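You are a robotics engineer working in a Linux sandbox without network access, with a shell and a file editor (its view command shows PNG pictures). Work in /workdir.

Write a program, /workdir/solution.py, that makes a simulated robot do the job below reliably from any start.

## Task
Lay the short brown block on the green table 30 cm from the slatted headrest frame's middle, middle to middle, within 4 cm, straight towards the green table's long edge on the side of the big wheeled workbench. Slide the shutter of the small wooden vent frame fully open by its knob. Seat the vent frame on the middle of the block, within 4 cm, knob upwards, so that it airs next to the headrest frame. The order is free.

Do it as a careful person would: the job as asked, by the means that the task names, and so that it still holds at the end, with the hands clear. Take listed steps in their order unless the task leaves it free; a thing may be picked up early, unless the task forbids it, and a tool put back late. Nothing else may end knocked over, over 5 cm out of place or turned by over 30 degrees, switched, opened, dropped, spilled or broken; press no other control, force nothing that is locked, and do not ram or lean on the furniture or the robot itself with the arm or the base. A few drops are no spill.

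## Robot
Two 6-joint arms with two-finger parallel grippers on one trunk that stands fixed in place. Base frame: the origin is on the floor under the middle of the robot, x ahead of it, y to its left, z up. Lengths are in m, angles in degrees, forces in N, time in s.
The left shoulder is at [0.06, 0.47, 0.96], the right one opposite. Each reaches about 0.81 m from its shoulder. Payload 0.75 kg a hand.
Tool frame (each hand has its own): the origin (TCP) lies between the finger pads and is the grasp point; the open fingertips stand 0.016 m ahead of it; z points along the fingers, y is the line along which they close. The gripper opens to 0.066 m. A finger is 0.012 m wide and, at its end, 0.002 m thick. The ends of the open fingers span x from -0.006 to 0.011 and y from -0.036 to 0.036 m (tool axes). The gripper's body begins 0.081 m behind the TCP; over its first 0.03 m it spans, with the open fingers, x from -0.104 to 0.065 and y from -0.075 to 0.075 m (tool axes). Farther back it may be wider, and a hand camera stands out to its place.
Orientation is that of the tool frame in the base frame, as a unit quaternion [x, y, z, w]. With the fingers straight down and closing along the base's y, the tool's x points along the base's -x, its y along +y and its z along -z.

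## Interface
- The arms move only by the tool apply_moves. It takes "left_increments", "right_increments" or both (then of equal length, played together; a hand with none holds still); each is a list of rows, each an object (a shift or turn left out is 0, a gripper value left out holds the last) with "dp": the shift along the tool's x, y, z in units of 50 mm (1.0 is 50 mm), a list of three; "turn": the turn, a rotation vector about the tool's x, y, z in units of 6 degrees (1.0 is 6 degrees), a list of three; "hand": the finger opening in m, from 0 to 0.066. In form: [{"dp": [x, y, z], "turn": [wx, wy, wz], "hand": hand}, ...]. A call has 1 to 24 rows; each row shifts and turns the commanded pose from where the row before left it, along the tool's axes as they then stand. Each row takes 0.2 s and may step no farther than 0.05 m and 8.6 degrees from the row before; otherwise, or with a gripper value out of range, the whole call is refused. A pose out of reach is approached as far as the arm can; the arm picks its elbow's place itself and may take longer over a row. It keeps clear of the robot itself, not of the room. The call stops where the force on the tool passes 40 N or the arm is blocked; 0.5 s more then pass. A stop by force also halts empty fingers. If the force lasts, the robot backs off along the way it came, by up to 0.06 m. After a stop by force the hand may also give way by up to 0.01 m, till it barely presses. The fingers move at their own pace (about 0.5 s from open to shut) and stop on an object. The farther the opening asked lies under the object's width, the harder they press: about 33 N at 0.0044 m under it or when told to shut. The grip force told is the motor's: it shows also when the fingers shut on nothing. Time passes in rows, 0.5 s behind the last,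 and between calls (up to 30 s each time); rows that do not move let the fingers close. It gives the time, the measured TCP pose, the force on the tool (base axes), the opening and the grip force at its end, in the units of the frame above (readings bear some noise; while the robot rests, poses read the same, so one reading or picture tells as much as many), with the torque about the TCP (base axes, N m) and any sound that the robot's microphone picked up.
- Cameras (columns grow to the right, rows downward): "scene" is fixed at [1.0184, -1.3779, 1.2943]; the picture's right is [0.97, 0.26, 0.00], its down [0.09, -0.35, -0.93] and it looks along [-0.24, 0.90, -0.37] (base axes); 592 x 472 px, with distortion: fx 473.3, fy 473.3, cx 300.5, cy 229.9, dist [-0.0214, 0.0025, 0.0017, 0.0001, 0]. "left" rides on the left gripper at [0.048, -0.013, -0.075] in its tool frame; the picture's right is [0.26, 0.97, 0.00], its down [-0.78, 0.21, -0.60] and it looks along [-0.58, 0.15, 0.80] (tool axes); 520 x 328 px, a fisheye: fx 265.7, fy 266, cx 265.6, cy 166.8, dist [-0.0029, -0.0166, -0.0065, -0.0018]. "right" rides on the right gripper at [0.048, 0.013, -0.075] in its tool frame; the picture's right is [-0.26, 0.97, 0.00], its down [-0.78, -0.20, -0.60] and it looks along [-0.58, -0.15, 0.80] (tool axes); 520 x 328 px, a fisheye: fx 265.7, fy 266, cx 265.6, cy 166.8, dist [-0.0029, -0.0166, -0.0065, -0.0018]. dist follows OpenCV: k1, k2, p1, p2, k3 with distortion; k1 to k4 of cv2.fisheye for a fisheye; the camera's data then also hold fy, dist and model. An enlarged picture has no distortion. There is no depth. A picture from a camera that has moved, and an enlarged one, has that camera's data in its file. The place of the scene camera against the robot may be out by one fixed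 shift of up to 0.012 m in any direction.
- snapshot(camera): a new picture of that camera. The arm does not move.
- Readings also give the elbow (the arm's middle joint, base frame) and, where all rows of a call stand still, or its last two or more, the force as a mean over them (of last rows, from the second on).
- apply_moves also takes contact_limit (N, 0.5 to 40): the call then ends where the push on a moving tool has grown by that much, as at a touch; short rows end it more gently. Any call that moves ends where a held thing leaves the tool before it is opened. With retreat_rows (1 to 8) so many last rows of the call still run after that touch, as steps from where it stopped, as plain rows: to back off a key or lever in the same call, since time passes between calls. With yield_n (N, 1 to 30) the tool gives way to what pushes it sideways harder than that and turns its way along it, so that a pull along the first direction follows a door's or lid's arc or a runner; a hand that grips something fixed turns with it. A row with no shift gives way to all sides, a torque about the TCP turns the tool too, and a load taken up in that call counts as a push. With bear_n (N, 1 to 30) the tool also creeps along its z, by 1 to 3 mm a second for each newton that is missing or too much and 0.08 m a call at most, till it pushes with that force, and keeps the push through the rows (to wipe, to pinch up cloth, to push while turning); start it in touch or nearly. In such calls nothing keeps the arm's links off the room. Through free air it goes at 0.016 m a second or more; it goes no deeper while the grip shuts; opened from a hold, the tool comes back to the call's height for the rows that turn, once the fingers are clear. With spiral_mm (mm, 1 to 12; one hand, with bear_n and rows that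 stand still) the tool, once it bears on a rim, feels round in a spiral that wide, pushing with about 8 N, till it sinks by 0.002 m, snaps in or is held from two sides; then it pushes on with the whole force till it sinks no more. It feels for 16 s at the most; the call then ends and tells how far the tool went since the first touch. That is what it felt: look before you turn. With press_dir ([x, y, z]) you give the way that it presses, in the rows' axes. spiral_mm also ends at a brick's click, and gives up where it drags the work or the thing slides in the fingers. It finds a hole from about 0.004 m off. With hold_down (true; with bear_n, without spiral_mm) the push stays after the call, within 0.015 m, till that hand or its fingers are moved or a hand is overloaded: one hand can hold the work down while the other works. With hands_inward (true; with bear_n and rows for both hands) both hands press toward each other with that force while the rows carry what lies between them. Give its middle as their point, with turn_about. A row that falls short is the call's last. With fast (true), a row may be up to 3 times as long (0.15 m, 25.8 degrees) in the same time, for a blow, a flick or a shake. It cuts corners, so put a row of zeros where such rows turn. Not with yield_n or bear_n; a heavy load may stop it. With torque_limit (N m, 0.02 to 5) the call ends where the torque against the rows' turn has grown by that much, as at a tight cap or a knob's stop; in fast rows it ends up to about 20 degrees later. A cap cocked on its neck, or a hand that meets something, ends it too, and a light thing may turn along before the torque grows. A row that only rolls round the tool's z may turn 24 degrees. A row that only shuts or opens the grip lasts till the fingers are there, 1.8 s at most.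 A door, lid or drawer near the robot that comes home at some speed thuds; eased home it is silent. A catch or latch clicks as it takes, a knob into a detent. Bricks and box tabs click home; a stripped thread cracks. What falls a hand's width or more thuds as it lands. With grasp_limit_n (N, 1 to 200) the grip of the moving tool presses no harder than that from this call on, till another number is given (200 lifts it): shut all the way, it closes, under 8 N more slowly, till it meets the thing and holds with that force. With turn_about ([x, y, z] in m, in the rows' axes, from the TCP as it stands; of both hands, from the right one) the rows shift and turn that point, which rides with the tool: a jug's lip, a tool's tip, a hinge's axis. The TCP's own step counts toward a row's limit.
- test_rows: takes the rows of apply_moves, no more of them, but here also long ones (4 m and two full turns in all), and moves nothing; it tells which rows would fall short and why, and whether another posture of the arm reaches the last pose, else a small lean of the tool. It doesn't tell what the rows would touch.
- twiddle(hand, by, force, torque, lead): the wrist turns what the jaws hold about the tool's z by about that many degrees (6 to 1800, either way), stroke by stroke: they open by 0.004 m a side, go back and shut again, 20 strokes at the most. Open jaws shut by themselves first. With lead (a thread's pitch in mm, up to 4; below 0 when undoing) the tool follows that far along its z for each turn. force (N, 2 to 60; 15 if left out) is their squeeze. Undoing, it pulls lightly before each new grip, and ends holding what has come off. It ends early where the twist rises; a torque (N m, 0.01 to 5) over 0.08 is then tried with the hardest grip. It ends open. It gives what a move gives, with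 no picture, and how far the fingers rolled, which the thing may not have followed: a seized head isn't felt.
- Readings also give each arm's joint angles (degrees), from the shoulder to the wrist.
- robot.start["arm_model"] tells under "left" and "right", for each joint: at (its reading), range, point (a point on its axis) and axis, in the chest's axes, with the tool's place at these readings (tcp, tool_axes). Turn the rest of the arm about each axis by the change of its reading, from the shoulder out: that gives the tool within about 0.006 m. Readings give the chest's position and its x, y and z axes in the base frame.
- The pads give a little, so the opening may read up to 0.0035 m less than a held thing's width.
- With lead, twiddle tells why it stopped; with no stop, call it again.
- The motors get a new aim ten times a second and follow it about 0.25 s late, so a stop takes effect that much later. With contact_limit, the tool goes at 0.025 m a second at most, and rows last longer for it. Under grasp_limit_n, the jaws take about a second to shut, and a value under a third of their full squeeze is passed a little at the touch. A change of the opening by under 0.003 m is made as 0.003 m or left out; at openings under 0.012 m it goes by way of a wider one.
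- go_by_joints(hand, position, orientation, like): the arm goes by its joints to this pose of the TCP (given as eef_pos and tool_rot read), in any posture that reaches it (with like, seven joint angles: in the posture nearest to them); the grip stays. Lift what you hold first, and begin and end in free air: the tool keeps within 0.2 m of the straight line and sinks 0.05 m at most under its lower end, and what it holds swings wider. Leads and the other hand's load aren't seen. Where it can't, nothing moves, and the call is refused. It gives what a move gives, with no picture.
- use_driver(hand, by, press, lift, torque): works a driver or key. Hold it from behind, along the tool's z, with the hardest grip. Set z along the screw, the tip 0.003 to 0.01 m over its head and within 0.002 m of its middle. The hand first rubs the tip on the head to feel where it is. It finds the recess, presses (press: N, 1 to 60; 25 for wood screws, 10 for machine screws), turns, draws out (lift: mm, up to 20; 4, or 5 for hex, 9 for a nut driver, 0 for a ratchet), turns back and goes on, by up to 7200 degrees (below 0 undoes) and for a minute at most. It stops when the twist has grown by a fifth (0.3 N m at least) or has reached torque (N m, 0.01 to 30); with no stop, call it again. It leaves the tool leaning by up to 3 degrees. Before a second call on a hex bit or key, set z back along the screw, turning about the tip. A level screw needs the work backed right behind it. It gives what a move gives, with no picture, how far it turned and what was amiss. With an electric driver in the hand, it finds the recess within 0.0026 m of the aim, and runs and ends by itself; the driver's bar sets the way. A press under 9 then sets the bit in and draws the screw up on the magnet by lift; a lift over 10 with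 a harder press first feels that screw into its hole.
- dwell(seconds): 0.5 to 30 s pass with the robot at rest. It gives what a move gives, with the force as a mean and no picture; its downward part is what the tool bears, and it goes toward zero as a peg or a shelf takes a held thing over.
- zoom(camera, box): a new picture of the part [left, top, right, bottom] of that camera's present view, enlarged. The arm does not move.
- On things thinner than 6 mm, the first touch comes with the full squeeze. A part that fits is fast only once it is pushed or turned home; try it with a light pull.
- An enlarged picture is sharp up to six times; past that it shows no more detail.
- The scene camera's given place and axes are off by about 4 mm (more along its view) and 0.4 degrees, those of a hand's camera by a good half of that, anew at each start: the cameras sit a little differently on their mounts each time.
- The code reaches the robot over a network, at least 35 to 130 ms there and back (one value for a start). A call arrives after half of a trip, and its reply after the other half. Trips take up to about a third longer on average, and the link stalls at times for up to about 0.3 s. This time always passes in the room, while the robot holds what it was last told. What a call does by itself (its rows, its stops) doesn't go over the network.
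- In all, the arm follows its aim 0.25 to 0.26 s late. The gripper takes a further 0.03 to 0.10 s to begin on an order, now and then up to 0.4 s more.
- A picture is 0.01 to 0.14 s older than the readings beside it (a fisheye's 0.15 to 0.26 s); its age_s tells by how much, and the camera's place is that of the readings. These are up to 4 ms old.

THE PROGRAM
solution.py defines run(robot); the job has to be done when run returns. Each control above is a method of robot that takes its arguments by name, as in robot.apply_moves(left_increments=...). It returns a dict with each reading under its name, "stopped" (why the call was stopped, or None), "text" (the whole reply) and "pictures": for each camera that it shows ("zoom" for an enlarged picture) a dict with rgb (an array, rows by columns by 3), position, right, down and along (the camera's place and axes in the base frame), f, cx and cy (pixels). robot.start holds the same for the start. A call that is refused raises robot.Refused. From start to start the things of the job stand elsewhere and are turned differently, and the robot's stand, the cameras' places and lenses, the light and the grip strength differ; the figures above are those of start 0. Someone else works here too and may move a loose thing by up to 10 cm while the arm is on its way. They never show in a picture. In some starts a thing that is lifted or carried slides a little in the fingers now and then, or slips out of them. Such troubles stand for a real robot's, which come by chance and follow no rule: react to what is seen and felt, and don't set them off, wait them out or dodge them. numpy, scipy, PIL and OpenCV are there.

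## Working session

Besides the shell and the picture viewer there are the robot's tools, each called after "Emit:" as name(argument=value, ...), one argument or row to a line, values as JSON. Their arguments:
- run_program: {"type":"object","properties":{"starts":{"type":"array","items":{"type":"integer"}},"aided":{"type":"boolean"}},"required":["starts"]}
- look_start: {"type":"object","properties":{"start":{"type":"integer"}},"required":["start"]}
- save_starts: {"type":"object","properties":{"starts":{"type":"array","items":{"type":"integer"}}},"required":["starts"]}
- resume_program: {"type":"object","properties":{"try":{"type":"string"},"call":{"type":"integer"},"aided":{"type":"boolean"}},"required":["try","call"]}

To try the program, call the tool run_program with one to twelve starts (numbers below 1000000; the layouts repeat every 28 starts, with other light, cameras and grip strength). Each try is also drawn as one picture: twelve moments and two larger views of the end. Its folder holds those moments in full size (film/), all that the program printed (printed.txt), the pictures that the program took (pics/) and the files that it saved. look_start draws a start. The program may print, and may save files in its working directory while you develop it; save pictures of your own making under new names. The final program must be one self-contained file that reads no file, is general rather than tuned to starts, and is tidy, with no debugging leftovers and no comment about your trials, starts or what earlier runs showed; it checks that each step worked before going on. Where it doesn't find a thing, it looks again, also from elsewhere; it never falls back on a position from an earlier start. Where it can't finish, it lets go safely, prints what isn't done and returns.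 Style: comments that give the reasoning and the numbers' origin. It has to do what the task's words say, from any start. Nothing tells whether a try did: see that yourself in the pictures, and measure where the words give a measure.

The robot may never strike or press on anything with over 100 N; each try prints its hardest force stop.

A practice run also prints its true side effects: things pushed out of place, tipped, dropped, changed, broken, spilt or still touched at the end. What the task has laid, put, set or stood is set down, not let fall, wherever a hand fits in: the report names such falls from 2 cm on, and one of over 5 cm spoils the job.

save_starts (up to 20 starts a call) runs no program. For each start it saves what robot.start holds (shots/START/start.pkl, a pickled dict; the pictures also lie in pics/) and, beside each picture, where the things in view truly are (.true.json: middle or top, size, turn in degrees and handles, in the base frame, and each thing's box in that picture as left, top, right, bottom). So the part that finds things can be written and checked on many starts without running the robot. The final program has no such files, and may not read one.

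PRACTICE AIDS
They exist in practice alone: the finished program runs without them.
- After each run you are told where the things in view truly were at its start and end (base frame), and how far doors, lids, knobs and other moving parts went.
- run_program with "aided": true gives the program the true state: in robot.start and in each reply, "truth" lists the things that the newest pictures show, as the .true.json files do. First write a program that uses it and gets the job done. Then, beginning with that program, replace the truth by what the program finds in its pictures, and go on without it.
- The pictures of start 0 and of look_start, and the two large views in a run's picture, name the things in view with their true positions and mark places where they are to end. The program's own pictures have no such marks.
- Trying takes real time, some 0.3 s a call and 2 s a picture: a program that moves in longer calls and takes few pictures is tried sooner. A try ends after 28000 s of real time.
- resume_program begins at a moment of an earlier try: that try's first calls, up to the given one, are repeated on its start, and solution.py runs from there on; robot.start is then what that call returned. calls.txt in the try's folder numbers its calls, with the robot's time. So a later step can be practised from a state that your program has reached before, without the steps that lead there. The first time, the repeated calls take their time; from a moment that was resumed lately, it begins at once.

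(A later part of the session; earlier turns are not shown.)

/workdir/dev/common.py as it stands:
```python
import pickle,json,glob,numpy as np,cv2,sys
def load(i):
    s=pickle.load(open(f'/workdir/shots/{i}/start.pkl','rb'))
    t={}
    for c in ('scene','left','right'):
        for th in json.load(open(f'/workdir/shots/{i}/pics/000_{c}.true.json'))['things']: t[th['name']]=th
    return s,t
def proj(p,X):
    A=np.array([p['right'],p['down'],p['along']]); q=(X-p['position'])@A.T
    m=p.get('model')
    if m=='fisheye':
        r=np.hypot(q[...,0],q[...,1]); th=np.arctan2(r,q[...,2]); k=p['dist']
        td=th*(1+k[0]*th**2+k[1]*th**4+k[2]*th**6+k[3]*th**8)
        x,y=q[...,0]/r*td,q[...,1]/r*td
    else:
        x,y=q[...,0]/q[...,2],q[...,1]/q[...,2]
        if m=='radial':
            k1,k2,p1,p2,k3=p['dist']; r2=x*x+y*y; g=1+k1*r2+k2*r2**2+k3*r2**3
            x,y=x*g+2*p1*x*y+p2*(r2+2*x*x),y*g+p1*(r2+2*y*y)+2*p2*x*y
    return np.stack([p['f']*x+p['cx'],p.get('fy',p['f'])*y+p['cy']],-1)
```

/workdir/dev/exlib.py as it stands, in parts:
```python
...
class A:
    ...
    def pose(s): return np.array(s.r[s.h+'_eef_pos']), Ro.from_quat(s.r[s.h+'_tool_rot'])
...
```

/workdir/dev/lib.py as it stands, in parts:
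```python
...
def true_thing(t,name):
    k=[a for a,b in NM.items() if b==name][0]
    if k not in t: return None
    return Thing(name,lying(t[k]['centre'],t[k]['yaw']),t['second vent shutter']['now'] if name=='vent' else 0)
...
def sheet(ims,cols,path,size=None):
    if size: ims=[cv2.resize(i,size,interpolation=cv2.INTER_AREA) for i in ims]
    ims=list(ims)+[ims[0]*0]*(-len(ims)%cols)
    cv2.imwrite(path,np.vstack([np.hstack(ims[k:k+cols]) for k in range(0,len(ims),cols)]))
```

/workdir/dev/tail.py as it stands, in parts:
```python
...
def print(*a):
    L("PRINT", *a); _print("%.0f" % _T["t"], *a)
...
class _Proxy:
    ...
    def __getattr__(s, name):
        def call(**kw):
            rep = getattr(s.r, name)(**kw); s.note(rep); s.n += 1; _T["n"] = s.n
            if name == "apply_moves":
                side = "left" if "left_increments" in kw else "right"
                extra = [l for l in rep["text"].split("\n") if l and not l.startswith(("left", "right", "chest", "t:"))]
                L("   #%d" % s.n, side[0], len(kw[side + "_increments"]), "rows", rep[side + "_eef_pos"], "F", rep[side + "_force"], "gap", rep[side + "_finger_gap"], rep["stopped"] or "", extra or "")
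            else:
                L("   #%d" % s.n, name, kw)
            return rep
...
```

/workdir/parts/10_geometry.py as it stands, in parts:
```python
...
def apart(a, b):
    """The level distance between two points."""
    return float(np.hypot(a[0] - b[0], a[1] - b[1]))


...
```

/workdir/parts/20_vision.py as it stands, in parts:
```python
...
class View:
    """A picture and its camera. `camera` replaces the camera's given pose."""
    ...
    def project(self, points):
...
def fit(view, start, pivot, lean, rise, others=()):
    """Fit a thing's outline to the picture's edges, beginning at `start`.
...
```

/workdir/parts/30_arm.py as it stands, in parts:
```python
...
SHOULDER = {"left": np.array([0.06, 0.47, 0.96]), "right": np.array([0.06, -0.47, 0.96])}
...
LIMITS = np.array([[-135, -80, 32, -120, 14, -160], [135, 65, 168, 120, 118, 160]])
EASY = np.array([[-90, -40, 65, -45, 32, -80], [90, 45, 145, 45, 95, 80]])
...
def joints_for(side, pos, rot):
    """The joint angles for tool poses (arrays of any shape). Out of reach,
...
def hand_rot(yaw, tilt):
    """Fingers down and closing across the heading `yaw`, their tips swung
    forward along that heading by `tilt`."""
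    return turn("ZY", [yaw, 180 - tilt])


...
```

Emit:
run_program(
  starts=[0,19,2,5],
  aided=true,
)

```text
start 0: the program ran to its end; ended at 172 s after 130 calls; force stops 0; side effects: none; picture: runs/012_start0/film.png
truly, at the start (base frame, m): seasoned sample middle [0.603, -0.086, 0.712], turned -101.0 degrees; green steel table top [0.874, -0.225, 0.7], turned 180.0 degrees; second vent shutter middle [0.443, 0.12, 0.719], slid to 0.0 (shut 0.0, open 0.115); sliding vent middle [0.387, 0.137, 0.714], turned 164.0 degrees; cabin headrest middle [0.393, -0.456, 0.722], turned 180.0 degrees
truly, at the end (base frame, m): seasoned sample middle [0.392, -0.157, 0.712], turned -71.0 degrees; green steel table top [0.874, -0.225, 0.7], turned 180.0 degrees; second vent shutter middle [0.368, -0.116, 0.744], slid to 0.115 (shut 0.0, open 0.115); sliding vent middle [0.386, -0.17, 0.739], turned 108.0 degrees
truly, parts that move: second vent shutter slides from 0 (shut) to 115 (open) mm: 0 at the start, 0 to 115 on the way, 115 at the end
goal [ 0.4093 -0.1488  0.7   ] table 0.2 boards 2.5
26 Dragging the block with the right hand.
54 Carrying the block with the right hand.
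87 Opening the shutter with the left hand.
122 Carrying the vent with the left hand.
172 The job is done.
calls 130 cpu 29

start 19: the program ran to its end; ended at 729 s after 438 calls; force stops 36, the hardest at 40 N; side effects: none; picture: runs/012_start19/film.png
truly, at the start (base frame, m): seasoned sample middle [0.395, -0.491, 0.712], turned 139.0 degrees; green steel table top [0.495, -0.742, 0.7], turned 135.0 degrees; second vent shutter middle [0.42, -0.137, 0.719], slid to 0.0 (shut 0.0, open 0.115); sliding vent middle [0.367, -0.162, 0.714], turned -155.0 degrees
truly, at the end (base frame, m): seasoned sample middle [0.248, -0.521, 0.712], turned 170.0 degrees; green steel table top [0.495, -0.742, 0.7], turned 135.0 degrees; second vent shutter middle [0.211, -0.507, 0.744], slid to 0.113 (shut 0.0, open 0.115); sliding vent middle [0.265, -0.516, 0.739], turned 171.0 degrees
truly, parts that move: second vent shutter slides from 0 (shut) to 115 (open) mm: 0 at the start, 0 to 115 on the way, 113 at the end
goal [ 0.2395 -0.5331  0.7   ] table -45.4 boards -42.0
31 Carrying the block with the right hand.
67 Opening the shutter with the right hand.
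103 Carrying the vent with the right hand.
hand_fit headrest True
hand_fit vent True
238 Opening the shutter with the right hand.
240 Trouble: the vent is not where it was seen.
hand_fit headrest True
hand_fit vent True
371 Opening the shutter with the right hand.
374 Trouble: the vent is not where it was seen.
hand_fit headrest True
hand_fit vent True
467 Opening the shutter with the right hand.
481 Trouble: the hand can't get over the vent.
hand_fit headrest False
hand_fit vent False
hand_fit headrest False
hand_fit vent True
728 Trouble: the headrest can't be found.
729 Not done: open the shutter.
calls 438 cpu 246

start 2: the program ran to its end; ended at 707 s after 486 calls; force stops 0; side effects: none; picture: runs/012_start2/film.png
truly, at the start (base frame, m): seasoned sample middle [0.622, 0.141, 0.712], turned -104.0 degrees; green steel table top [0.775, 0.424, 0.7], turned -90.0 degrees; second vent shutter middle [0.316, 0.008, 0.719], slid to 0.0 (shut 0.0, open 0.115); sliding vent middle [0.316, -0.05, 0.714], turned -90.0 degrees
truly, at the end (base frame, m): seasoned sample middle [0.681, 0.13, 0.712], turned -108.0 degrees; green steel table top [0.775, 0.424, 0.7], turned -90.0 degrees; second vent shutter middle [0.4, 0.116, 0.719], slid to 0.0 (shut 0.0, open 0.115); sliding vent middle [0.39, 0.059, 0.714], turned -100.0 degrees
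truly, parts that move: second vent shutter slides from 0 (shut) to 115 (open) mm: 0 at the start, 0 to 4.8 on the way, 0 at the end
goal [0.5601 0.0388 0.7   ] table 90.2 boards 89.5
29 Dragging the block with the left hand.
42 Trouble: the block is not where it was seen.
50 Carrying the vent with the left hand.
92 Carrying the vent with the left hand.
132 Carrying the vent with the left hand.
170 Carrying the vent with the left hand.
208 Carrying the vent with the left hand.
246 Carrying the vent with the left hand.
284 Carrying the vent with the left hand.
321 Carrying the vent with the left hand.
360 Carrying the vent with the left hand.
398 Carrying the vent with the left hand.
439 Carrying the vent with the left hand.
476 Carrying the vent with the left hand.
518 Carrying the vent with the left hand.
556 Carrying the vent with the left hand.
593 Carrying the vent with the left hand.
634 Carrying the vent with the left hand.
672 Carrying the vent with the left hand.
707 Not done: lay the block, open the shutter, seat the vent.
calls 486 cpu 132

start 5: the program ran to its end; ended at 144 s after 106 calls; force stops 0; side effects: none; picture: runs/012_start5/film.png
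truly, at the start (base frame, m): seasoned sample middle [0.622, -0.147, 0.712], turned -13.0 degrees; green steel table top [0.874, -0.225, 0.7], turned -180.0 degrees; second vent shutter middle [0.466, 0.155, 0.719], slid to 0.0 (shut 0.0, open 0.115); sliding vent middle [0.422, 0.117, 0.714], turned -139.0 degrees; cabin headrest middle [0.452, -0.43, 0.722], turned -180.0 degrees
truly, at the end (base frame, m): seasoned sample middle [0.455, -0.126, 0.712], turned 3.0 degrees; green steel table top [0.874, -0.225, 0.7], turned -180.0 degrees; second vent shutter middle [0.398, -0.119, 0.744], slid to 0.115 (shut 0.0, open 0.115); sliding vent middle [0.455, -0.121, 0.739], turned 179.0 degrees
truly, parts that move: second vent shutter slides from 0 (shut) to 115 (open) mm: 0 at the start, 0 to 115 on the way, 115 at the end
goal [ 0.4471 -0.1151  0.7   ] table -0.3 boards 1.5
26 Carrying the block with the right hand.
66 Opening the shutter with the left hand.
102 Carrying the vent with the right hand.
143 The job is done.
calls 106 cpu 26
```

```bash
cd /workdir && cat > dev/lg.sh <<'EOF'
#!/bin/bash
# lg.sh run start from to [grep -v pattern]
awk -v a=$3 -v b=$4 '$1+0>=a && $1+0<=b' /workdir/runs/$1_start$2/dev.log | grep -v "snapshot\|zoom" | grep -v "${5:-zzzz}" | cut -c1-${W:-200}
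EOF
chmod +x dev/lg.sh; dev/lg.sh 012 19 0 31 "  near"; echo ...; dev/lg.sh 012 19 128 241 "  near" | head -70
```

```text
   4.5    #1 l 19 rows [0.3533, 0.4752, 1.1757] F [11.1, -1.8, 9.6] gap 0.0661  
   6.3    #2 r 6 rows [0.3548, -0.4696, 1.1754] F [1.9, 1.3, -7.9] gap 0.0661  
   6.3 scene_fit headrest None 
   6.3 scene_fit vent vent [ 0.351  -0.1812  0.7036] yaw -155.0 tilt 0.2 slide -0.0008 sup 0.99 shown 1.00 TRUE [0.367, -0.162, 0.714] yaw -155.0 tilt 0 0.0
   6.3 scene_fit block block [ 0.3877 -0.5047  0.7061] yaw 139.2 tilt 0.2 slide 0.0000 sup 1.00 shown 1.00 TRUE [0.395, -0.491, 0.712] yaw 139.0 tilt 0 
  21.4    #13 l 21 rows [0.2678, -0.0413, 0.9187] F [-6.2, 17.0, -0.2] gap 0.0661  
  21.4 meet True bias [-0.7  0.4 -0.1  1.9  2.   0.5] offset [ -2.9 -18.4   5.4] tool in thing [  85.2 -153.   218.2] TRUE [0.367, -0.162, 0.714] yaw -155.0 tilt 0 0.0
  26.3    #15 l 21 rows [0.3544, 0.4733, 1.1743] F [10.4, -1.8, 7.4] gap 0.0661  
  28.5    #16 r 8 rows [0.3175, -0.4828, 0.9448] F [0.7, 0.8, 7.3] gap 0.0661  
  28.5 meet True bias [-0.  -0.2 -0.1 -0.4 -0.7 -1.5] offset [-10.  -16.3  -1.7] tool in thing [ 61.4  47.3 244.6] TRUE [0.395, -0.491, 0.712] yaw 139.0 tilt 0 
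  30.8    #18 r 8 rows [0.3544, -0.4718, 1.1736] F [3.9, 0.0, -3.4] gap 0.0661  
  30.8 scene_fit headrest headrest [ 0.0261 -0.7439  0.7027] yaw 134.6 tilt 0.3 slide 0.0000 sup 0.91 shown 0.46 TRUE [0.038, -0.727, 0.722] yaw 135.0 tilt 0 
  30.8 scene_fit vent vent [ 0.3518 -0.1805  0.6991] yaw -155.0 tilt 0.2 slide -0.0008 sup 0.98 shown 1.00 TRUE [0.367, -0.162, 0.714] yaw -155.0 tilt 0 0.0
  30.8 scene_fit block block [ 0.3888 -0.5034  0.7017] yaw 139.5 tilt 0.2 slide 0.0000 sup 1.00 shown 1.00 TRUE [0.395, -0.491, 0.712] yaw 139.0 tilt 0 
  30.8 PRINT Carrying the block with the right hand.
  30.8 PLAN r tilt -12 x -4 yaw 180 via 0 dyaw 30 to [ 0.2395 -0.5331  0.7   ] q [[-7.0, 35.0, 114.0, 10.0, 43.0, 27.0], [-13.0, 24.0, 144.0, -1.0, 25.0, 0.0]]
...
 128.2    #101 r 10 rows [0.243, -0.399, 0.7827] F [12.0, 4.5, -10.8] gap 0.021  ['stops so far: 1, the hardest at 40 N']
 128.2 held  [-59.1   0.2  27.8] -> vent [ 0.2796 -0.4141  0.7421] yaw -178.2 tilt 1.1 slide 0.1125 sup 0.98 shown 0.95 TRUE [0.295, -0.397, 0.757] yaw -178.0 tilt 1 0.1126
 128.2 settle True err [1.6 1.4 1.2] [ 0.5 -0.9 -0.2] q [ 17.   9. 145.   6.  39.  12.]
 131.0    #104 r 9 rows [0.2199, -0.4696, 0.7824] F [11.4, -0.1, -12.5] gap 0.021  ['stops so far: 1, the hardest at 40 N']
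 131.0 held same [-59.1   0.2  27.8] -> vent [ 0.2556 -0.4919  0.7411] yaw 174.3 tilt 0.6 slide 0.1125 sup 0.98 shown 0.95 TRUE [0.271, -0.475, 0.756] yaw 175.0 tilt 0 0.1126
 131.0 settle True err [-0.2 -0.4  0.8] [ 0.4 -0.4  0. ] q [ -2.   5. 151.   2.  36.   4.]
 133.0    #107 r 5 rows [0.2105, -0.5027, 0.7819] F [11.1, -0.2, -12.7] gap 0.021  ['stops so far: 1, the hardest at 40 N']
 133.0 held same [-59.1   0.2  27.8] -> vent [ 0.2454 -0.529   0.7405] yaw 170.3 tilt 0.2 slide 0.1125 sup 0.98 shown 0.95 TRUE [0.261, -0.513, 0.755] yaw 171.0 tilt 0 0.1126
 133.0 settle True err [0.7 1.  0.3] [-0.  -0.2 -0.1] q [-12.   5. 153.  -1.  36.   0.]
 134.6    #110 r 3 rows [0.2131, -0.5044, 0.7749] F [-8.2, 2.7, 6.3] gap 0.021  ['stops so far: 1, the hardest at 40 N']
 135.7    #111 r 2 rows [0.2136, -0.5048, 0.771] F [3.1, 0.3, 6.6] gap 0.021  ['stops so far: 1, the hardest at 40 N']
 136.4    #112 r 2 rows [0.2132, -0.5047, 0.7696] F [4.6, -0.3, 6.5] gap 0.021  ['stops so far: 1, the hardest at 40 N']
 137.2    #113 r 2 rows [0.2129, -0.5046, 0.7695] F [4.5, -0.4, 6.3] gap 0.021  ['stops so far: 1, the hardest at 40 N']
 138.2    #114 r 2 rows [0.2144, -0.5049, 0.7751] F [-3.4, -0.9, -14.8] gap 0.021  ['stops so far: 1, the hardest at 40 N']
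 140.3    #115 r 3 rows [0.2145, -0.5049, 0.7752] F [-0.1, -0.4, 1.7] gap 0.05  ['stops so far: 1, the hardest at 40 N']
 142.1    #116 r 6 rows [0.2194, -0.5051, 0.8166] F [-0.5, 0.4, -12.3] gap 0.05  ['stops so far: 1, the hardest at 40 N']
 143.5    #117 r 4 rows [0.2157, -0.5034, 0.8747] F [2.0, 1.8, -11.6] gap 0.05  ['stops so far: 1, the hardest at 40 N']
 146.4    #118 r 12 rows [0.3625, -0.4712, 1.1755] F [1.7, -2.0, -8.0] gap 0.0661  ['stops so far: 1, the hardest at 40 N']
 146.4 scene_fit headrest None TRUE [0.038, -0.727, 0.722] yaw 135.0 tilt 0 
 156.8    #125 r 20 rows [0.0625, -0.6397, 0.9399] F [1.3, -12.6, 3.0] gap 0.0661  ['stops so far: 1, the hardest at 40 N']
 158.9    #127 r 2 rows [0.0542, -0.6426, 0.9415] F [0.8, 10.0, -5.0] gap 0.0661  ['stops so far: 1, the hardest at 40 N']
 158.9 hand_fit headrest headrest [ 0.0227 -0.742   0.6964] yaw 135.1 tilt 0.0 slide 0.0000 sup 0.93 shown 0.63 TRUE [0.038, -0.727, 0.722] yaw 135.0 tilt 0 
 163.6    #129 r 20 rows [0.3602, -0.4783, 1.1818] F [-9.0, -1.6, -11.1] gap 0.0661  ['stops so far: 1, the hardest at 40 N']
 163.6 scene_fit vent None TRUE [0.265, -0.516, 0.739] yaw 171.0 tilt 0 0.113
 179.7    #136 r 12 rows [0.1849, -0.4857, 0.9667] F [9.5, -0.1, 4.9] gap 0.0661  ['stops so far: 1, the hardest at 40 N']
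 186.3    #138 r 22 rows [0.0324, -0.6608, 0.9437] F [3.4, 10.7, -3.1] gap 0.0661  ['stops so far: 1, the hardest at 40 N']
 193.3    #140 r 24 rows [0.3239, -0.3956, 0.9411] F [-10.4, -3.6, -2.8] gap 0.0661  ['stops so far: 1, the hardest at 40 N']
 194.7    #141 r 4 rows [0.3048, -0.3298, 0.9389] F [-10.6, -6.7, -1.5] gap 0.0661  ['stops so far: 1, the hardest at 40 N']
 199.8    #143 r 13 rows [0.1423, -0.4807, 0.9563] F [10.8, -2.8, 3.5] gap 0.0661  ['stops so far: 1, the hardest at 40 N']
 205.7    #145 r 22 rows [0.0088, -0.8077, 0.9897] F [3.1, 12.9, -3.5] gap 0.0661  ['stops so far: 1, the hardest at 40 N']
 212.0    #147 r 24 rows [0.6282, -0.5499, 0.9653] F [-5.7, 0.4, 2.9] gap 0.0661  ['stops so far: 1, the hardest at 40 N']
 212.7    #148 r 8 rows [0.6298, -0.5393, 0.9619] F [-3.3, -0.1, 1.6] gap 0.0661  ['stops so far: 1, the hardest at 40 N']
 219.0    #150 r 23 rows [0.0707, -0.5552, 0.9406] F [3.1, -10.7, 3.3] gap 0.0661  ['stops so far: 1, the hardest at 40 N']
 225.3    #152 r 21 rows [0.435, -0.3884, 0.806] F [-12.7, -3.4, 4.3] gap 0.0661  ['stops so far: 1, the hardest at 40 N']
 230.1    #154 r 12 rows [0.2216, -0.533, 0.9782] F [11.9, -4.0, 1.6] gap 0.0661  ['stops so far: 1, the hardest at 40 N']
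 233.6    #156 r 5 rows [0.2141, -0.4784, 0.9809] F [11.3, -2.8, 2.8] gap 0.0661  ['stops so far: 1, the hardest at 40 N']
 233.6 hand_fit vent vent [ 0.2515 -0.5318  0.7225] yaw 170.8 tilt 0.0 slide 0.0803 sup 0.82 shown 0.80 TRUE [0.265, -0.516, 0.739] yaw 171.0 tilt 0 0.113
 237.5    #158 r 10 rows [0.4148, -0.5736, 1.1453] F [-11.6, 3.6, -10.4] gap 0.0661  ['stops so far: 1, the hardest at 40 N']
 237.5 PRINT Opening the shutter with the right hand.
 237.5 PLAN r tilt -12 x -4 yaw 180 via 0 dyaw 0 to [ 0.2024 -0.5238  0.725 ] q [[-12.0, 13.0, 145.0, -0.0, 35.0, -2.0], [-13.0, 8.0, 155.0, -1.0, 30.0, -2.0]]
 240.2    #159 r 11 rows [0.1867, -0.4348, 0.9222] F [12.6, -0.9, -0.8] gap 0.0661  ['stops so far: 1, the hardest at 40 N']
 240.2 meet False bias [ 0.2 -0.4  0.3 -1.  -0.7 -0.4] offset [-16.9 -15.8  -1.6] tool in thing [ 69.6 -64.4 194.6] TRUE [0.265, -0.516, 0.739] yaw 171.0 tilt 0 0.113
 240.2 PRINT Trouble: the vent is not where it was seen.
```

View /workdir/runs/012_start19/film.png

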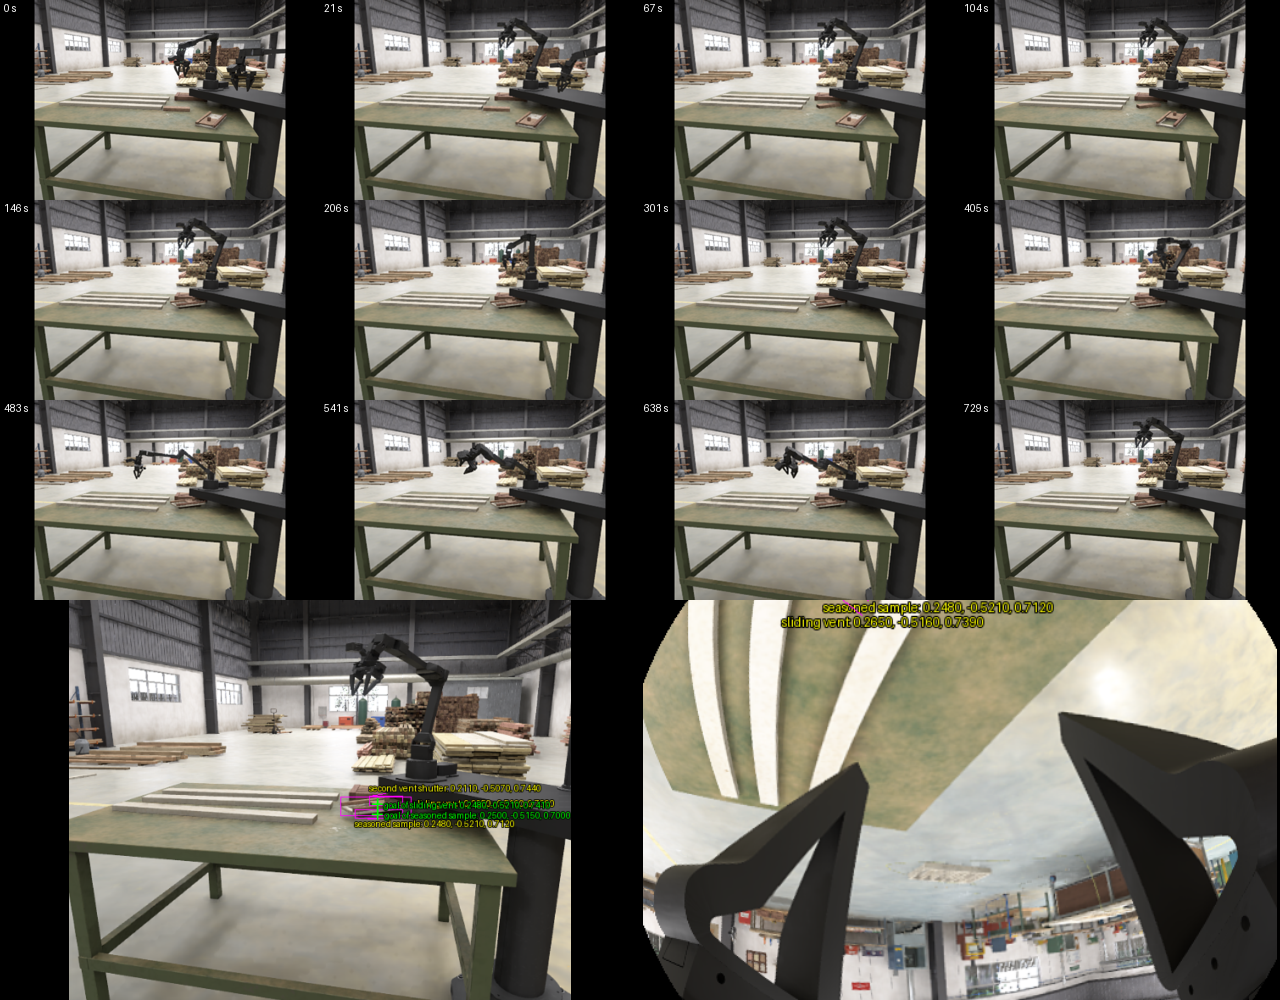

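```bash
cd /workdir && sed -i 's/not l.startswith(("left", "right", "chest", "t:"))/not l.startswith(("left", "right", "chest", "t:", "stops so far"))/' dev/tail.py; grep -n "rows" runs/012_start19/dev.log | sed "s/'stops so far[^']*'//" | awk '{ if ($0 !~ /gap [0-9.]+  +\[*\]* *$/) print }' | cut -c1-330 | head -12; echo; dev/lg.sh 012 19 56 68 "  near"| sed "s/'stops so far[^']*'//"
```

```text
76:  58.2    #45 r 2 rows [0.2525, -0.5214, 0.7168] F [-4.0, 1.6, 5.0] gap 0.0595 stopped in row 2 (right hand): the force on the tool passed its limit at 40 N (the readings are from after the stop); the commanded pose is now the measured one [, 'stopped in row 2 (right hand): the force on the tool passed its limit at 40 N (the 
289: 284.9    #185 r 24 rows [0.6295, -0.569, 0.7377] F [28.1, -1.4, -1.5] gap 0.0661 stopped in row 21 (right hand): the force on the tool passed its limit at 40 N (the readings are from after the stop); the commanded pose is now the measured one [, 'stopped in row 21 (right hand): the force on the tool passed its limit at 40 N
449: 519.8    #314 r 24 rows [0.6725, -0.6179, 1.0293] F [35.0, 0.6, 7.7] gap 0.0661 stopped in row 5 (right hand): the force on the tool passed its limit at 40 N (the readings are from after the stop); the commanded pose is now the measured one [, 'stopped in row 5 (right hand): the force on the tool passed its limit at 40 N (t
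451: 522.1    #316 r 24 rows [0.663, -0.6477, 1.0332] F [-8.3, 1.6, -5.1] gap 0.0661 stopped in row 3 (right hand): the force on the tool passed its limit at 40 N (the readings are from after the stop); the commanded pose is now the measured one [, 'stopped in row 3 (right hand): the force on the tool passed its limit at 40 N (t
453: 524.2    #318 r 13 rows [0.6708, -0.6176, 1.0081] F [-9.3, -0.5, -10.4] gap 0.0661 stopped in row 3 (right hand): the force on the tool passed its limit at 40 N (the readings are from after the stop); the commanded pose is now the measured one [, 'stopped in row 3 (right hand): the force on the tool passed its limit at 40 N
455: 526.5    #320 r 24 rows [0.6734, -0.5691, 1.0262] F [18.6, 1.4, 7.8] gap 0.0661 stopped in row 3 (right hand): the force on the tool passed its limit at 40 N (the readings are from after the stop); the commanded pose is now the measured one [, 'stopped in row 3 (right hand): the force on the tool passed its limit at 40 N (t
458: 530.3    #323 r 5 rows [0.6661, -0.5156, 1.0254] F [33.2, 5.2, 14.6] gap 0.0661 stopped in row 2 (right hand): the force on the tool passed its limit at 40 N (the readings are from after the stop); the commanded pose is now the measured one [, 'stopped in row 2 (right hand): the force on the tool passed its limit at 40 N (t
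460: 532.3    #325 r 18 rows [0.6653, -0.5169, 1.0229] F [-7.9, -2.2, -4.4] gap 0.0661 stopped in row 2 (right hand): the force on the tool passed its limit at 40 N (the readings are from after the stop); the commanded pose is now the measured one [, 'stopped in row 2 (right hand): the force on the tool passed its limit at 40 N 
465: 542.0    #329 r 18 rows [0.6618, -0.5164, 1.0227] F [17.2, 2.8, 9.2] gap 0.0661 stopped in row 2 (right hand): the force on the tool passed its limit at 40 N (the readings are from after the stop); the commanded pose is now the measured one [, 'stopped in row 2 (right hand): the force on the tool passed its limit at 40 N (t
475: 557.5    #336 r 24 rows [0.6547, -0.5195, 1.0194] F [25.3, 4.5, 13.3] gap 0.0661 stopped in row 3 (right hand): the force on the tool passed its limit at 40 N (the readings are from after the stop); the commanded pose is now the measured one [, 'stopped in row 3 (right hand): the force on the tool passed its limit at 40 N (
477: 560.0    #338 r 24 rows [0.6521, -0.5346, 1.0172] F [10.2, 1.6, 4.9] gap 0.0661 stopped in row 3 (right hand): the force on the tool passed its limit at 40 N (the readings are from after the stop); the commanded pose is now the measured one [, 'stopped in row 3 (right hand): the force on the tool passed its limit at 40 N (t
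479: 563.1    #340 r 23 rows [0.6489, -0.5271, 1.0154] F [18.5, 2.5, 6.7] gap 0.0661 stopped in row 3 (right hand): the force on the tool passed its limit at 40 N (the readings are from after the stop); the commanded pose is now the measured one [, 'stopped in row 3 (right hand): the force on the tool passed its limit at 40 N (t

  56.2    #43 r 2 rows [0.2521, -0.5214, 0.7197] F [-8.4, 2.1, 18.2] gap 0.0595  
  57.2    #44 r 2 rows [0.2525, -0.5214, 0.7176] F [-7.8, 2.1, 25.0] gap 0.0595  
  58.2    #45 r 2 rows [0.2525, -0.5214, 0.7168] F [-4.0, 1.6, 5.0] gap 0.0595 stopped in row 2 (right hand): the force on the tool passed its limit at 40 N (the readings are from after the stop); the
  59.2    #46 r 2 rows [0.2525, -0.5213, 0.7169] F [-4.4, 1.7, 2.4] gap 0.0595  []
  61.4    #47 r 3 rows [0.2524, -0.5218, 0.717] F [-3.6, -0.5, 2.5] gap 0.0658  []
  63.0    #48 r 5 rows [0.2513, -0.5214, 0.7504] F [9.6, -2.4, -12.5] gap 0.0661  []
  64.5    #49 r 5 rows [0.2508, -0.5201, 0.816] F [-2.0, -0.6, -12.0] gap 0.0661  []
  67.3    #50 r 11 rows [0.3517, -0.4702, 1.179] F [2.9, -0.7, -8.3] gap 0.0661  []
  67.3 scene_fit headrest headrest [ 0.0285 -0.7408  0.7037] yaw 134.7 tilt 0.3 slide 0.0000 sup 0.93 shown 0.50 TRUE [0.038, -0.727, 0.722] yaw 135.0 tilt 0 
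  67.3 scene_fit vent vent [ 0.3518 -0.1805  0.6992] yaw -155.0 tilt 0.2 slide -0.0009 sup 0.99 shown 1.00 TRUE [0.367, -0.162, 0.714] yaw -155.0 tilt 0 0.0
  67.3 scene_fit block block [ 0.2448 -0.5294  0.7036] yaw 170.2 tilt 0.2 slide 0.0000 sup 1.00 shown 0.85 TRUE [0.248, -0.521, 0.712] yaw 169.0 tilt 0 
  67.3 PRINT Opening the shutter with the right hand.
  67.3 PLAN r tilt 0 x -3 yaw 180 via 0 dyaw 0 to [ 0.2332 -0.2359  0.7   ] q [[42.0, 45.0, 85.0, 0.0, 52.0, 19.0], [48.0, 29.0, 118.0, 0.0, 34.0, 25.0]]
```

```bash
cd /workdir && cat > dev/fits.py <<'EOF'
import sys,pickle,cv2,numpy as np
run,start=sys.argv[1:3]; want=sys.argv[3:]
P=pickle.load(open(f'/workdir/runs/{run}_start{start}/fits.pkl','rb'))
if not want: print([t for t,_ in P]); sys.exit()
ims=[cv2.resize(cv2.imdecode(b,1),(520,380),interpolation=cv2.INTER_AREA) for t,b in P if t[1:] in want]
c=3 if len(ims)>4 else 2
ims+=[ims[0]*0]*(-len(ims)%c)
cv2.imwrite('/workdir/view/a.png',np.vstack([np.hstack(ims[k:k+c]) for k in range(0,len(ims),c)]))
EOF
python3 dev/fits.py 012 19; W=150 dev/lg.sh 012 19 144 241 "rows" | head -30; ls runs/012_start19/pics | head -5; grep -n "#136\|#143\|#152" runs/012_start19/dev.log | head; sed -n 134,138p runs/012_start19/calls.txt | cut -c1-300
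```

```text
['#14', '#17', '#21', '#22', '#24', '#26', '#28', '#30', '#51', '#52', '#53', '#55', '#57', '#59', '#61', '#75', '#78', '#79', '#81', '#83', '#85', '#87', '#94', '#97', '#100', '#103', '#106', '#109', '#119', '#128', '#130', '#130', '#157', '#160', '#165', '#184', '#190', '#192', '#192', '#201', '#221', '#224', '#229', '#253', '#255', '#255', '#264', '#273', '#277', '#288', '#330', '#330', '#368', '#407', '#407', '#416', '#436']
 146.4   near headrest [ 0.0293 -0.7397  0.7037] yaw 134.6 tilt 0.2 slide 0.0000 sup 0.92 shown 0.34
 146.4 scene_fit headrest None TRUE [0.038, -0.727, 0.722] yaw 135.0 tilt 0 
 158.9   near headrest [ 0.0239 -0.7411  0.696 ] yaw 135.1 tilt 0.4 slide 0.0000 sup 0.93 shown 0.63
 158.9 hand_fit headrest headrest [ 0.0227 -0.742   0.6964] yaw 135.1 tilt 0.0 slide 0.0000 sup 0.93 shown 0.63 TRUE [0.038, -0.727, 0.722] yaw 135.0 
 163.6   near vent [ 0.2518 -0.537   0.7244] yaw 171.3 tilt 0.1 slide 0.1141 sup 0.68 shown 0.37
 163.6   near vent [ 0.2538 -0.5342  0.7252] yaw 172.1 tilt 0.1 slide 0.1141 sup 0.69 shown 0.37
 163.6 scene_fit vent None TRUE [0.265, -0.516, 0.739] yaw 171.0 tilt 0 0.113
 233.6   near vent [ 0.2492 -0.5305  0.7219] yaw 170.8 tilt 0.6 slide 0.0803 sup 0.82 shown 0.80
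 233.6 hand_fit vent vent [ 0.2515 -0.5318  0.7225] yaw 170.8 tilt 0.0 slide 0.0803 sup 0.82 shown 0.80 TRUE [0.265, -0.516, 0.739] yaw 171.0 tilt 0 0
 237.5 PRINT Opening the shutter with the right hand.
 237.5 PLAN r tilt -12 x -4 yaw 180 via 0 dyaw 0 to [ 0.2024 -0.5238  0.725 ] q [[-12.0, 13.0, 145.0, -0.0, 35.0, -2.0], [-13.0, 8.0, 155.0, -1.0, 30.
 240.2   near vent [ 0.2464 -0.531   0.7235] yaw 170.3 tilt 0.5 slide 0.0704 sup 0.64 shown 0.84
 240.2 meet False bias [ 0.2 -0.4  0.3 -1.  -0.7 -0.4] offset [-16.9 -15.8  -1.6] tool in thing [ 69.6 -64.4 194.6] TRUE [0.265, -0.516, 0.739] yaw 17
 240.2 PRINT Trouble: the vent is not where it was seen.
000_left.json
000_left.png
000_right.json
000_right.png
000_scene.json
230: 179.7    #136 r 12 rows [0.1849, -0.4857, 0.9667] F [9.5, -0.1, 4.9] gap 0.0661  ['stops so far: 1, the hardest at 40 N']
237: 199.8    #143 r 13 rows [0.1423, -0.4807, 0.9563] F [10.8, -2.8, 3.5] gap 0.0661  ['stops so far: 1, the hardest at 40 N']
246: 225.3    #152 r 21 rows [0.435, -0.3884, 0.806] F [-12.7, -3.4, 4.3] gap 0.0661  ['stops so far: 1, the hardest at 40 N']
134 172.9 s zoom
135 174.8 s zoom
136 179.7 s apply_moves
137 179.7 s snapshot
138 186.3 s apply_moves
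```

```bash
cd /workdir && python3 dev/fits.py 012 19 109 119 130 157 160; ls runs/012_start19/pics | sed -n 6,14p
```

```text
000_scene.png
004_scene.json
004_scene.png
005_zoom.json
005_zoom.png
006_zoom.json
006_zoom.png
007_zoom.json
007_zoom.png
```

View /workdir/view/a.png

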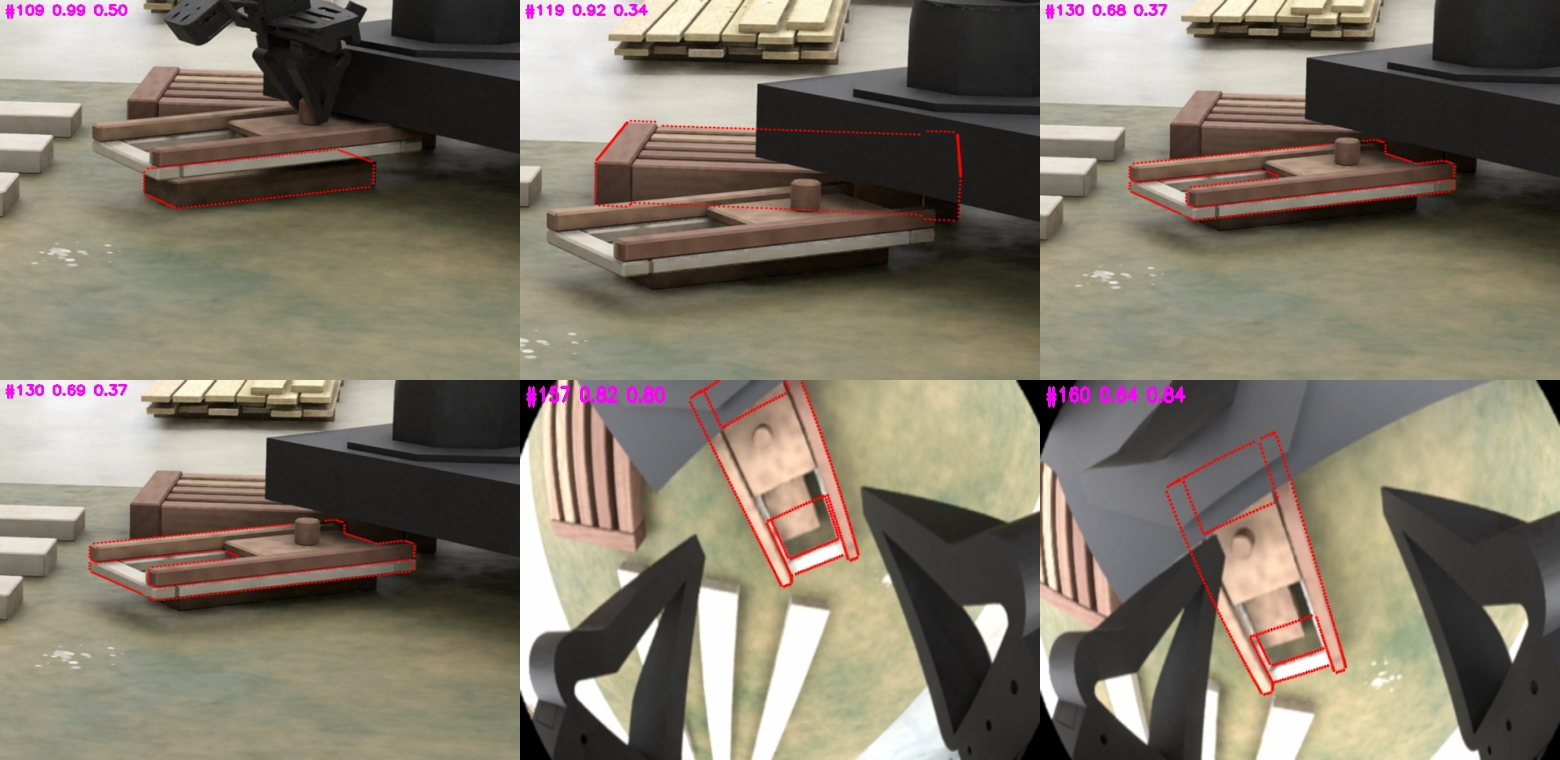

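```bash
cd /workdir/dev && python3 - <<'EOF'
from lib import *
s,t=load(0)
for j in s['arm_model']['left']['joints'] if 'joints' in s['arm_model']['left'] else s['arm_model']['left'].items(): print(j)
for i in range(28):
    s,t=load(i); b=true_thing(t,'block'); v=true_thing(t,'vent')
    r=lambda p:min(apart(p,SHOULDER[h]) for h in SHOULDER)
    print(i,'block %.3f near end %.3f | knob %.3f %.3f'%(r(b.pose.pos),min(r(b.pose([x,0,0])) for x in (-.09,0,.09)),r(v.pose([-.0575,0,0])),r(v.pose([.0575,0,0]))),end=' ;; ' if i%3<2 else '\n')
EOF
echo; W=170 ./lg.sh 012 2 29 50 "  near"
```

```text
('at', [36.45, 23.96, 0.0, 81.49, 0.0, 75.31, 36.24])
('range', [[-175.0, 175.0], [-104.0, 70.0], [0.0, 0.0], [2.0, 178.0], [-175.0, 175.0], [-105.0, 126.0], [-175.0, 175.0]])
('point', [[0.06, 0.47, -0.0481], [0.06, 0.47, 0.0], [0.06, 0.47, 0.0], [0.2018, 0.3653, 0.25], [0.3568, 0.2507, 0.1967], [0.4343, 0.1935, 0.17], [0.4332, 0.1943, 0.0653]])
('axis', [[0.0, 0.0, -1.0], [0.5942, 0.8043, 0.0], [0.0, 0.0, 0.0], [0.5942, 0.8043, 0.0], [-0.7752, 0.5727, 0.2665], [0.5942, 0.8043, 0.0001], [0.0107, -0.0079, 0.9999]])
('slides', [False, False, False, False, False, False, False])
('tcp', [0.4323, 0.195, -0.0297])
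('tool_axes', [[-0.9999, 0.0029, 0.0099], [0.003, 1.0, 0.0079], [-0.0099, 0.0079, -0.9999]])
0 block 0.665 near end 0.603 | knob 0.518 0.418 ;; 1 block 0.648 near end 0.642 | knob 0.547 0.454 ;; 2 block 0.651 near end 0.632 | knob 0.529 0.444
3 block 0.638 near end 0.617 | knob 0.506 0.555 ;; 4 block 0.668 near end 0.583 | knob 0.490 0.402 ;; 5 block 0.648 near end 0.585 | knob 0.514 0.504
6 block 0.506 near end 0.418 | knob 0.563 0.519 ;; 7 block 0.594 near end 0.527 | knob 0.505 0.416 ;; 8 block 0.516 near end 0.473 | knob 0.570 0.540
9 block 0.633 near end 0.552 | knob 0.560 0.476 ;; 10 block 0.665 near end 0.665 | knob 0.584 0.501 ;; 11 block 0.610 near end 0.552 | knob 0.508 0.412
12 block 0.646 near end 0.577 | knob 0.497 0.390 ;; 13 block 0.596 near end 0.527 | knob 0.552 0.444 ;; 14 block 0.668 near end 0.610 | knob 0.567 0.504
15 block 0.609 near end 0.522 | knob 0.455 0.448 ;; 16 block 0.637 near end 0.607 | knob 0.584 0.475 ;; 17 block 0.606 near end 0.517 | knob 0.490 0.377
18 block 0.684 near end 0.637 | knob 0.466 0.373 ;; 19 block 0.336 near end 0.270 | knob 0.489 0.381 ;; 20 block 0.618 near end 0.581 | knob 0.460 0.366
21 block 0.682 near end 0.679 | knob 0.511 0.414 ;; 22 block 0.608 near end 0.588 | knob 0.587 0.555 ;; 23 block 0.636 near end 0.548 | knob 0.585 0.487
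24 block 0.609 near end 0.558 | knob 0.498 0.473 ;; 25 block 0.530 near end 0.473 | knob 0.616 0.531 ;; 26 block 0.543 near end 0.457 | knob 0.579 0.468
27 block 0.595 near end 0.562 | knob 0.526 0.542 ;; 
  39.3    #19 l 16 rows [0.6143, 0.1258, 0.8521] F [-18.0, 14.3, 3.4] gap 0.066  
  39.3 meet True bias [0.2 0.3 0.  0.8 1.2 1.7] offset [ 9.6 -6.8  3. ] tool in thing [-13.3   4.1 150.3] TRUE [0.622, 0.141, 0.712] yaw -104.0 tilt 0 
  41.1    #21 l 4 rows [0.6166, 0.1388, 0.8089] F [5.7, -4.8, 4.7] gap 0.066  
  41.1 settle True err [ 1.4 -0.6  3.3] [-0.4 -0.3 -0.2] q [-34.  50.  68.  21.  29. -38.]
  41.1 meet True bias [ 0.2  0.3 -0.   0.9  1.1  1.8] offset [11.3 -7.   2.3] tool in thing [  0.4   3.3 106. ] TRUE [0.622, 0.141, 0.712] yaw -104.0 tilt 0 
  42.4    #23 l 3 rows [0.612, 0.1391, 0.7829] F [0.5, 0.0, 4.8] gap 0.066  
  42.4 settle True err [-1.2 -0.1 -1.7] [0.2 0.3 0.1] q [-34.  52.  68.  24.  27. -41.]
  42.4 meet False bias [ 0.2  0.3 -0.   0.9  1.1  1.8] offset [11.3 -7.   2.3] tool in thing [-0.3  7.9 80.1] TRUE [0.681, 0.13, 0.712] yaw -108.0 tilt 0 
  42.4 PRINT Trouble: the block is not where it was seen.
  43.6    #25 l 2 rows [0.6118, 0.1391, 0.7825] F [1.4, 0.1, 5.5] gap 0.066  
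  45.2    #26 l 5 rows [0.6098, 0.1401, 0.8062] F [0.4, -0.8, -8.0] gap 0.066  
  46.7    #27 l 5 rows [0.6109, 0.141, 0.8821] F [-3.5, 1.7, -8.4] gap 0.066  
```

```bash
cd /workdir/dev && python3 - <<'EOF'
from lib import *
sh=SHOULDER['left']
for r in (0.25,0.35,0.45,0.55,0.6,0.64,0.67,0.69,0.705,0.715,0.722):
    out=[]
    for tilt in range(0,56,1):
        rot=hand_rot(0,tilt); tip=np.array([sh[0]+r,sh[1],0.725]); q=joints_for('left',tip-rot@[0.010,0,0.016],rot)
        over=np.maximum(((q[None]-EASY)/(LIMITS+[[0]*6,[0,2,0,0,0,0]]-EASY)).max(-2),0)
        if abs(q[3])<1: out.append(((over**2).sum()+(tilt-15)**2/4000,tilt,q[[1,2,4]].round(1)))
    print(r,min(out,key=lambda o:o[0]))
s,t=load(19); v=View(s['pictures']['scene']); im=cv2.resize(s['pictures']['scene']['rgb'][:,:,::-1],None,fx=4,fy=4,interpolation=cv2.INTER_CUBIC)
def box(b):
    P=np.array(list(product(b[0:2],b[2:4],b[4:6])))+[-.012,-.017,0.004]; U=((v.project(P)+.5)*4).astype(int)
    for a in range(8):
        for k in (1,2,4):
            if a&k==0: cv2.line(im,tuple(map(int,U[a])),tuple(map(int,U[a|k])),(0,0,255),1)
box([-.16,.16,-.59,.59,.782,.838]); box([0,.12,-.53,-.41,.838,1.02])
cv2.imwrite('../view/a.png',im[400:1100,1350:2368])
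EOF
```

```text
0.25 (np.float64(0.4920077861113128), 0, array([ 19.5, 140.4,  20.1]))
0.35 (np.float64(0.05068811679910501), 1, array([ 28.6, 119.2,  31.3]))
0.45 (np.float64(0.009), 9, array([ 36.7, 101.8,  32.5]))
0.55 (np.float64(0.008164687783920335), 18, array([46.7, 82.3, 33. ]))
0.6 (np.float64(0.12974626455872315), 24, array([52.3, 72.2, 31.5]))
0.64 (np.float64(0.3821876983281965), 29, array([57.5, 62.9, 30.6]))
0.67 (np.float64(0.7735335331177162), 34, array([61.6, 56.3, 28.1]))
0.69 (np.float64(1.1959860334359524), 38, array([64.4, 52.1, 25.5]))
0.705 (np.float64(1.6219549434906388), 40, array([67.5, 46.7, 25.9]))
0.715 (np.float64(1.975016601613903), 43, array([68.8, 45.4, 22.8]))
0.722 (np.float64(2.2557318929861636), 44, array([70.4, 42.5, 23.1]))
```

View /workdir/view/a.png

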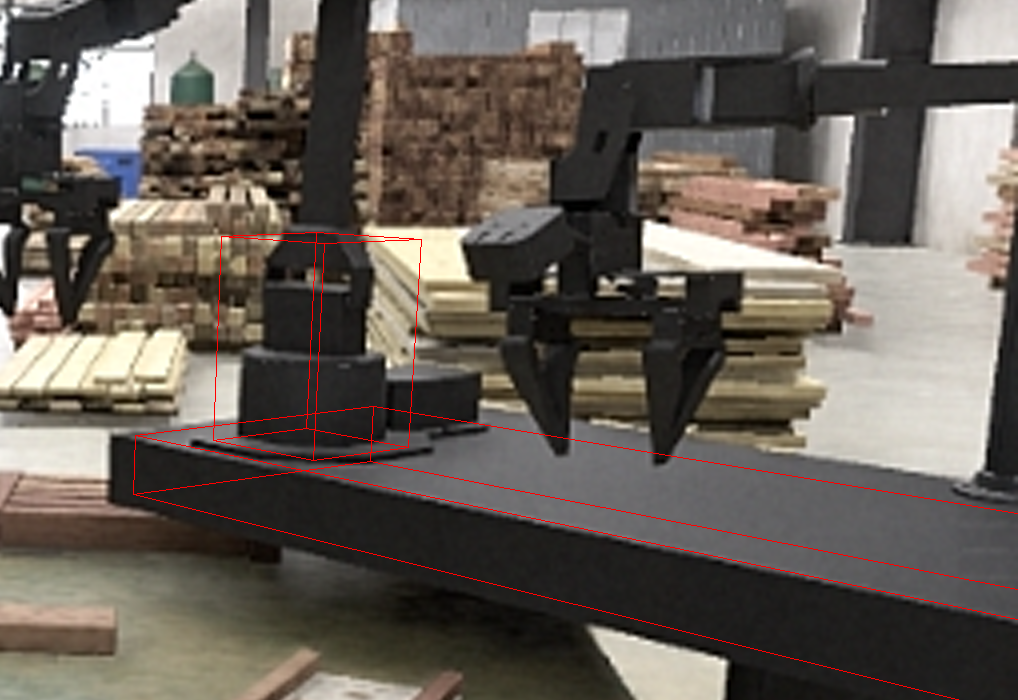

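```bash
cd /workdir/dev && python3 - <<'EOF'
from lib import *
ims=[]
for i in (0,19,2,5,8,13):
    s,t=load(i); v=View(s['pictures']['scene'])
    # camera shift from the fitted block/vent
    sh=np.mean([ (lambda T:fit(v,T,T.pose.pos,.5,.003).pose.pos-T.pose.pos)(true_thing(t,n)) for n in ('block','vent')],0)
    im=cv2.resize(s['pictures']['scene']['rgb'][:,:,::-1],None,fx=5,fy=5,interpolation=cv2.INTER_CUBIC); im=np.clip(im*1.8,0,255).astype(np.uint8)
    b=[-.18,.18,-.59,.59,.78,.84]
    P=np.array(list(product(b[0:2],b[2:4],b[4:6])))+sh; U=((v.project(P)+.5)*5).astype(int)
    for a in range(8):
        for k in (1,2,4):
            if a&k==0:
                L=((v.project(np.linspace(P[a],P[a|k],20))+.5)*5).astype(np.int32); cv2.polylines(im,[L],False,(0,0,255),1)
    c=[U[a] for a in (5,7) if 0<U[a][0]<2960]; c=c[0]
    x0=np.clip(c[0]-230,0,2960-460); y0=np.clip(c[1]-160,0,2360-320); ims.append(im[y0:y0+320,x0:x0+460])
sheet(ims,3,'../view/a.png')
EOF
```

```text
(no output)
```

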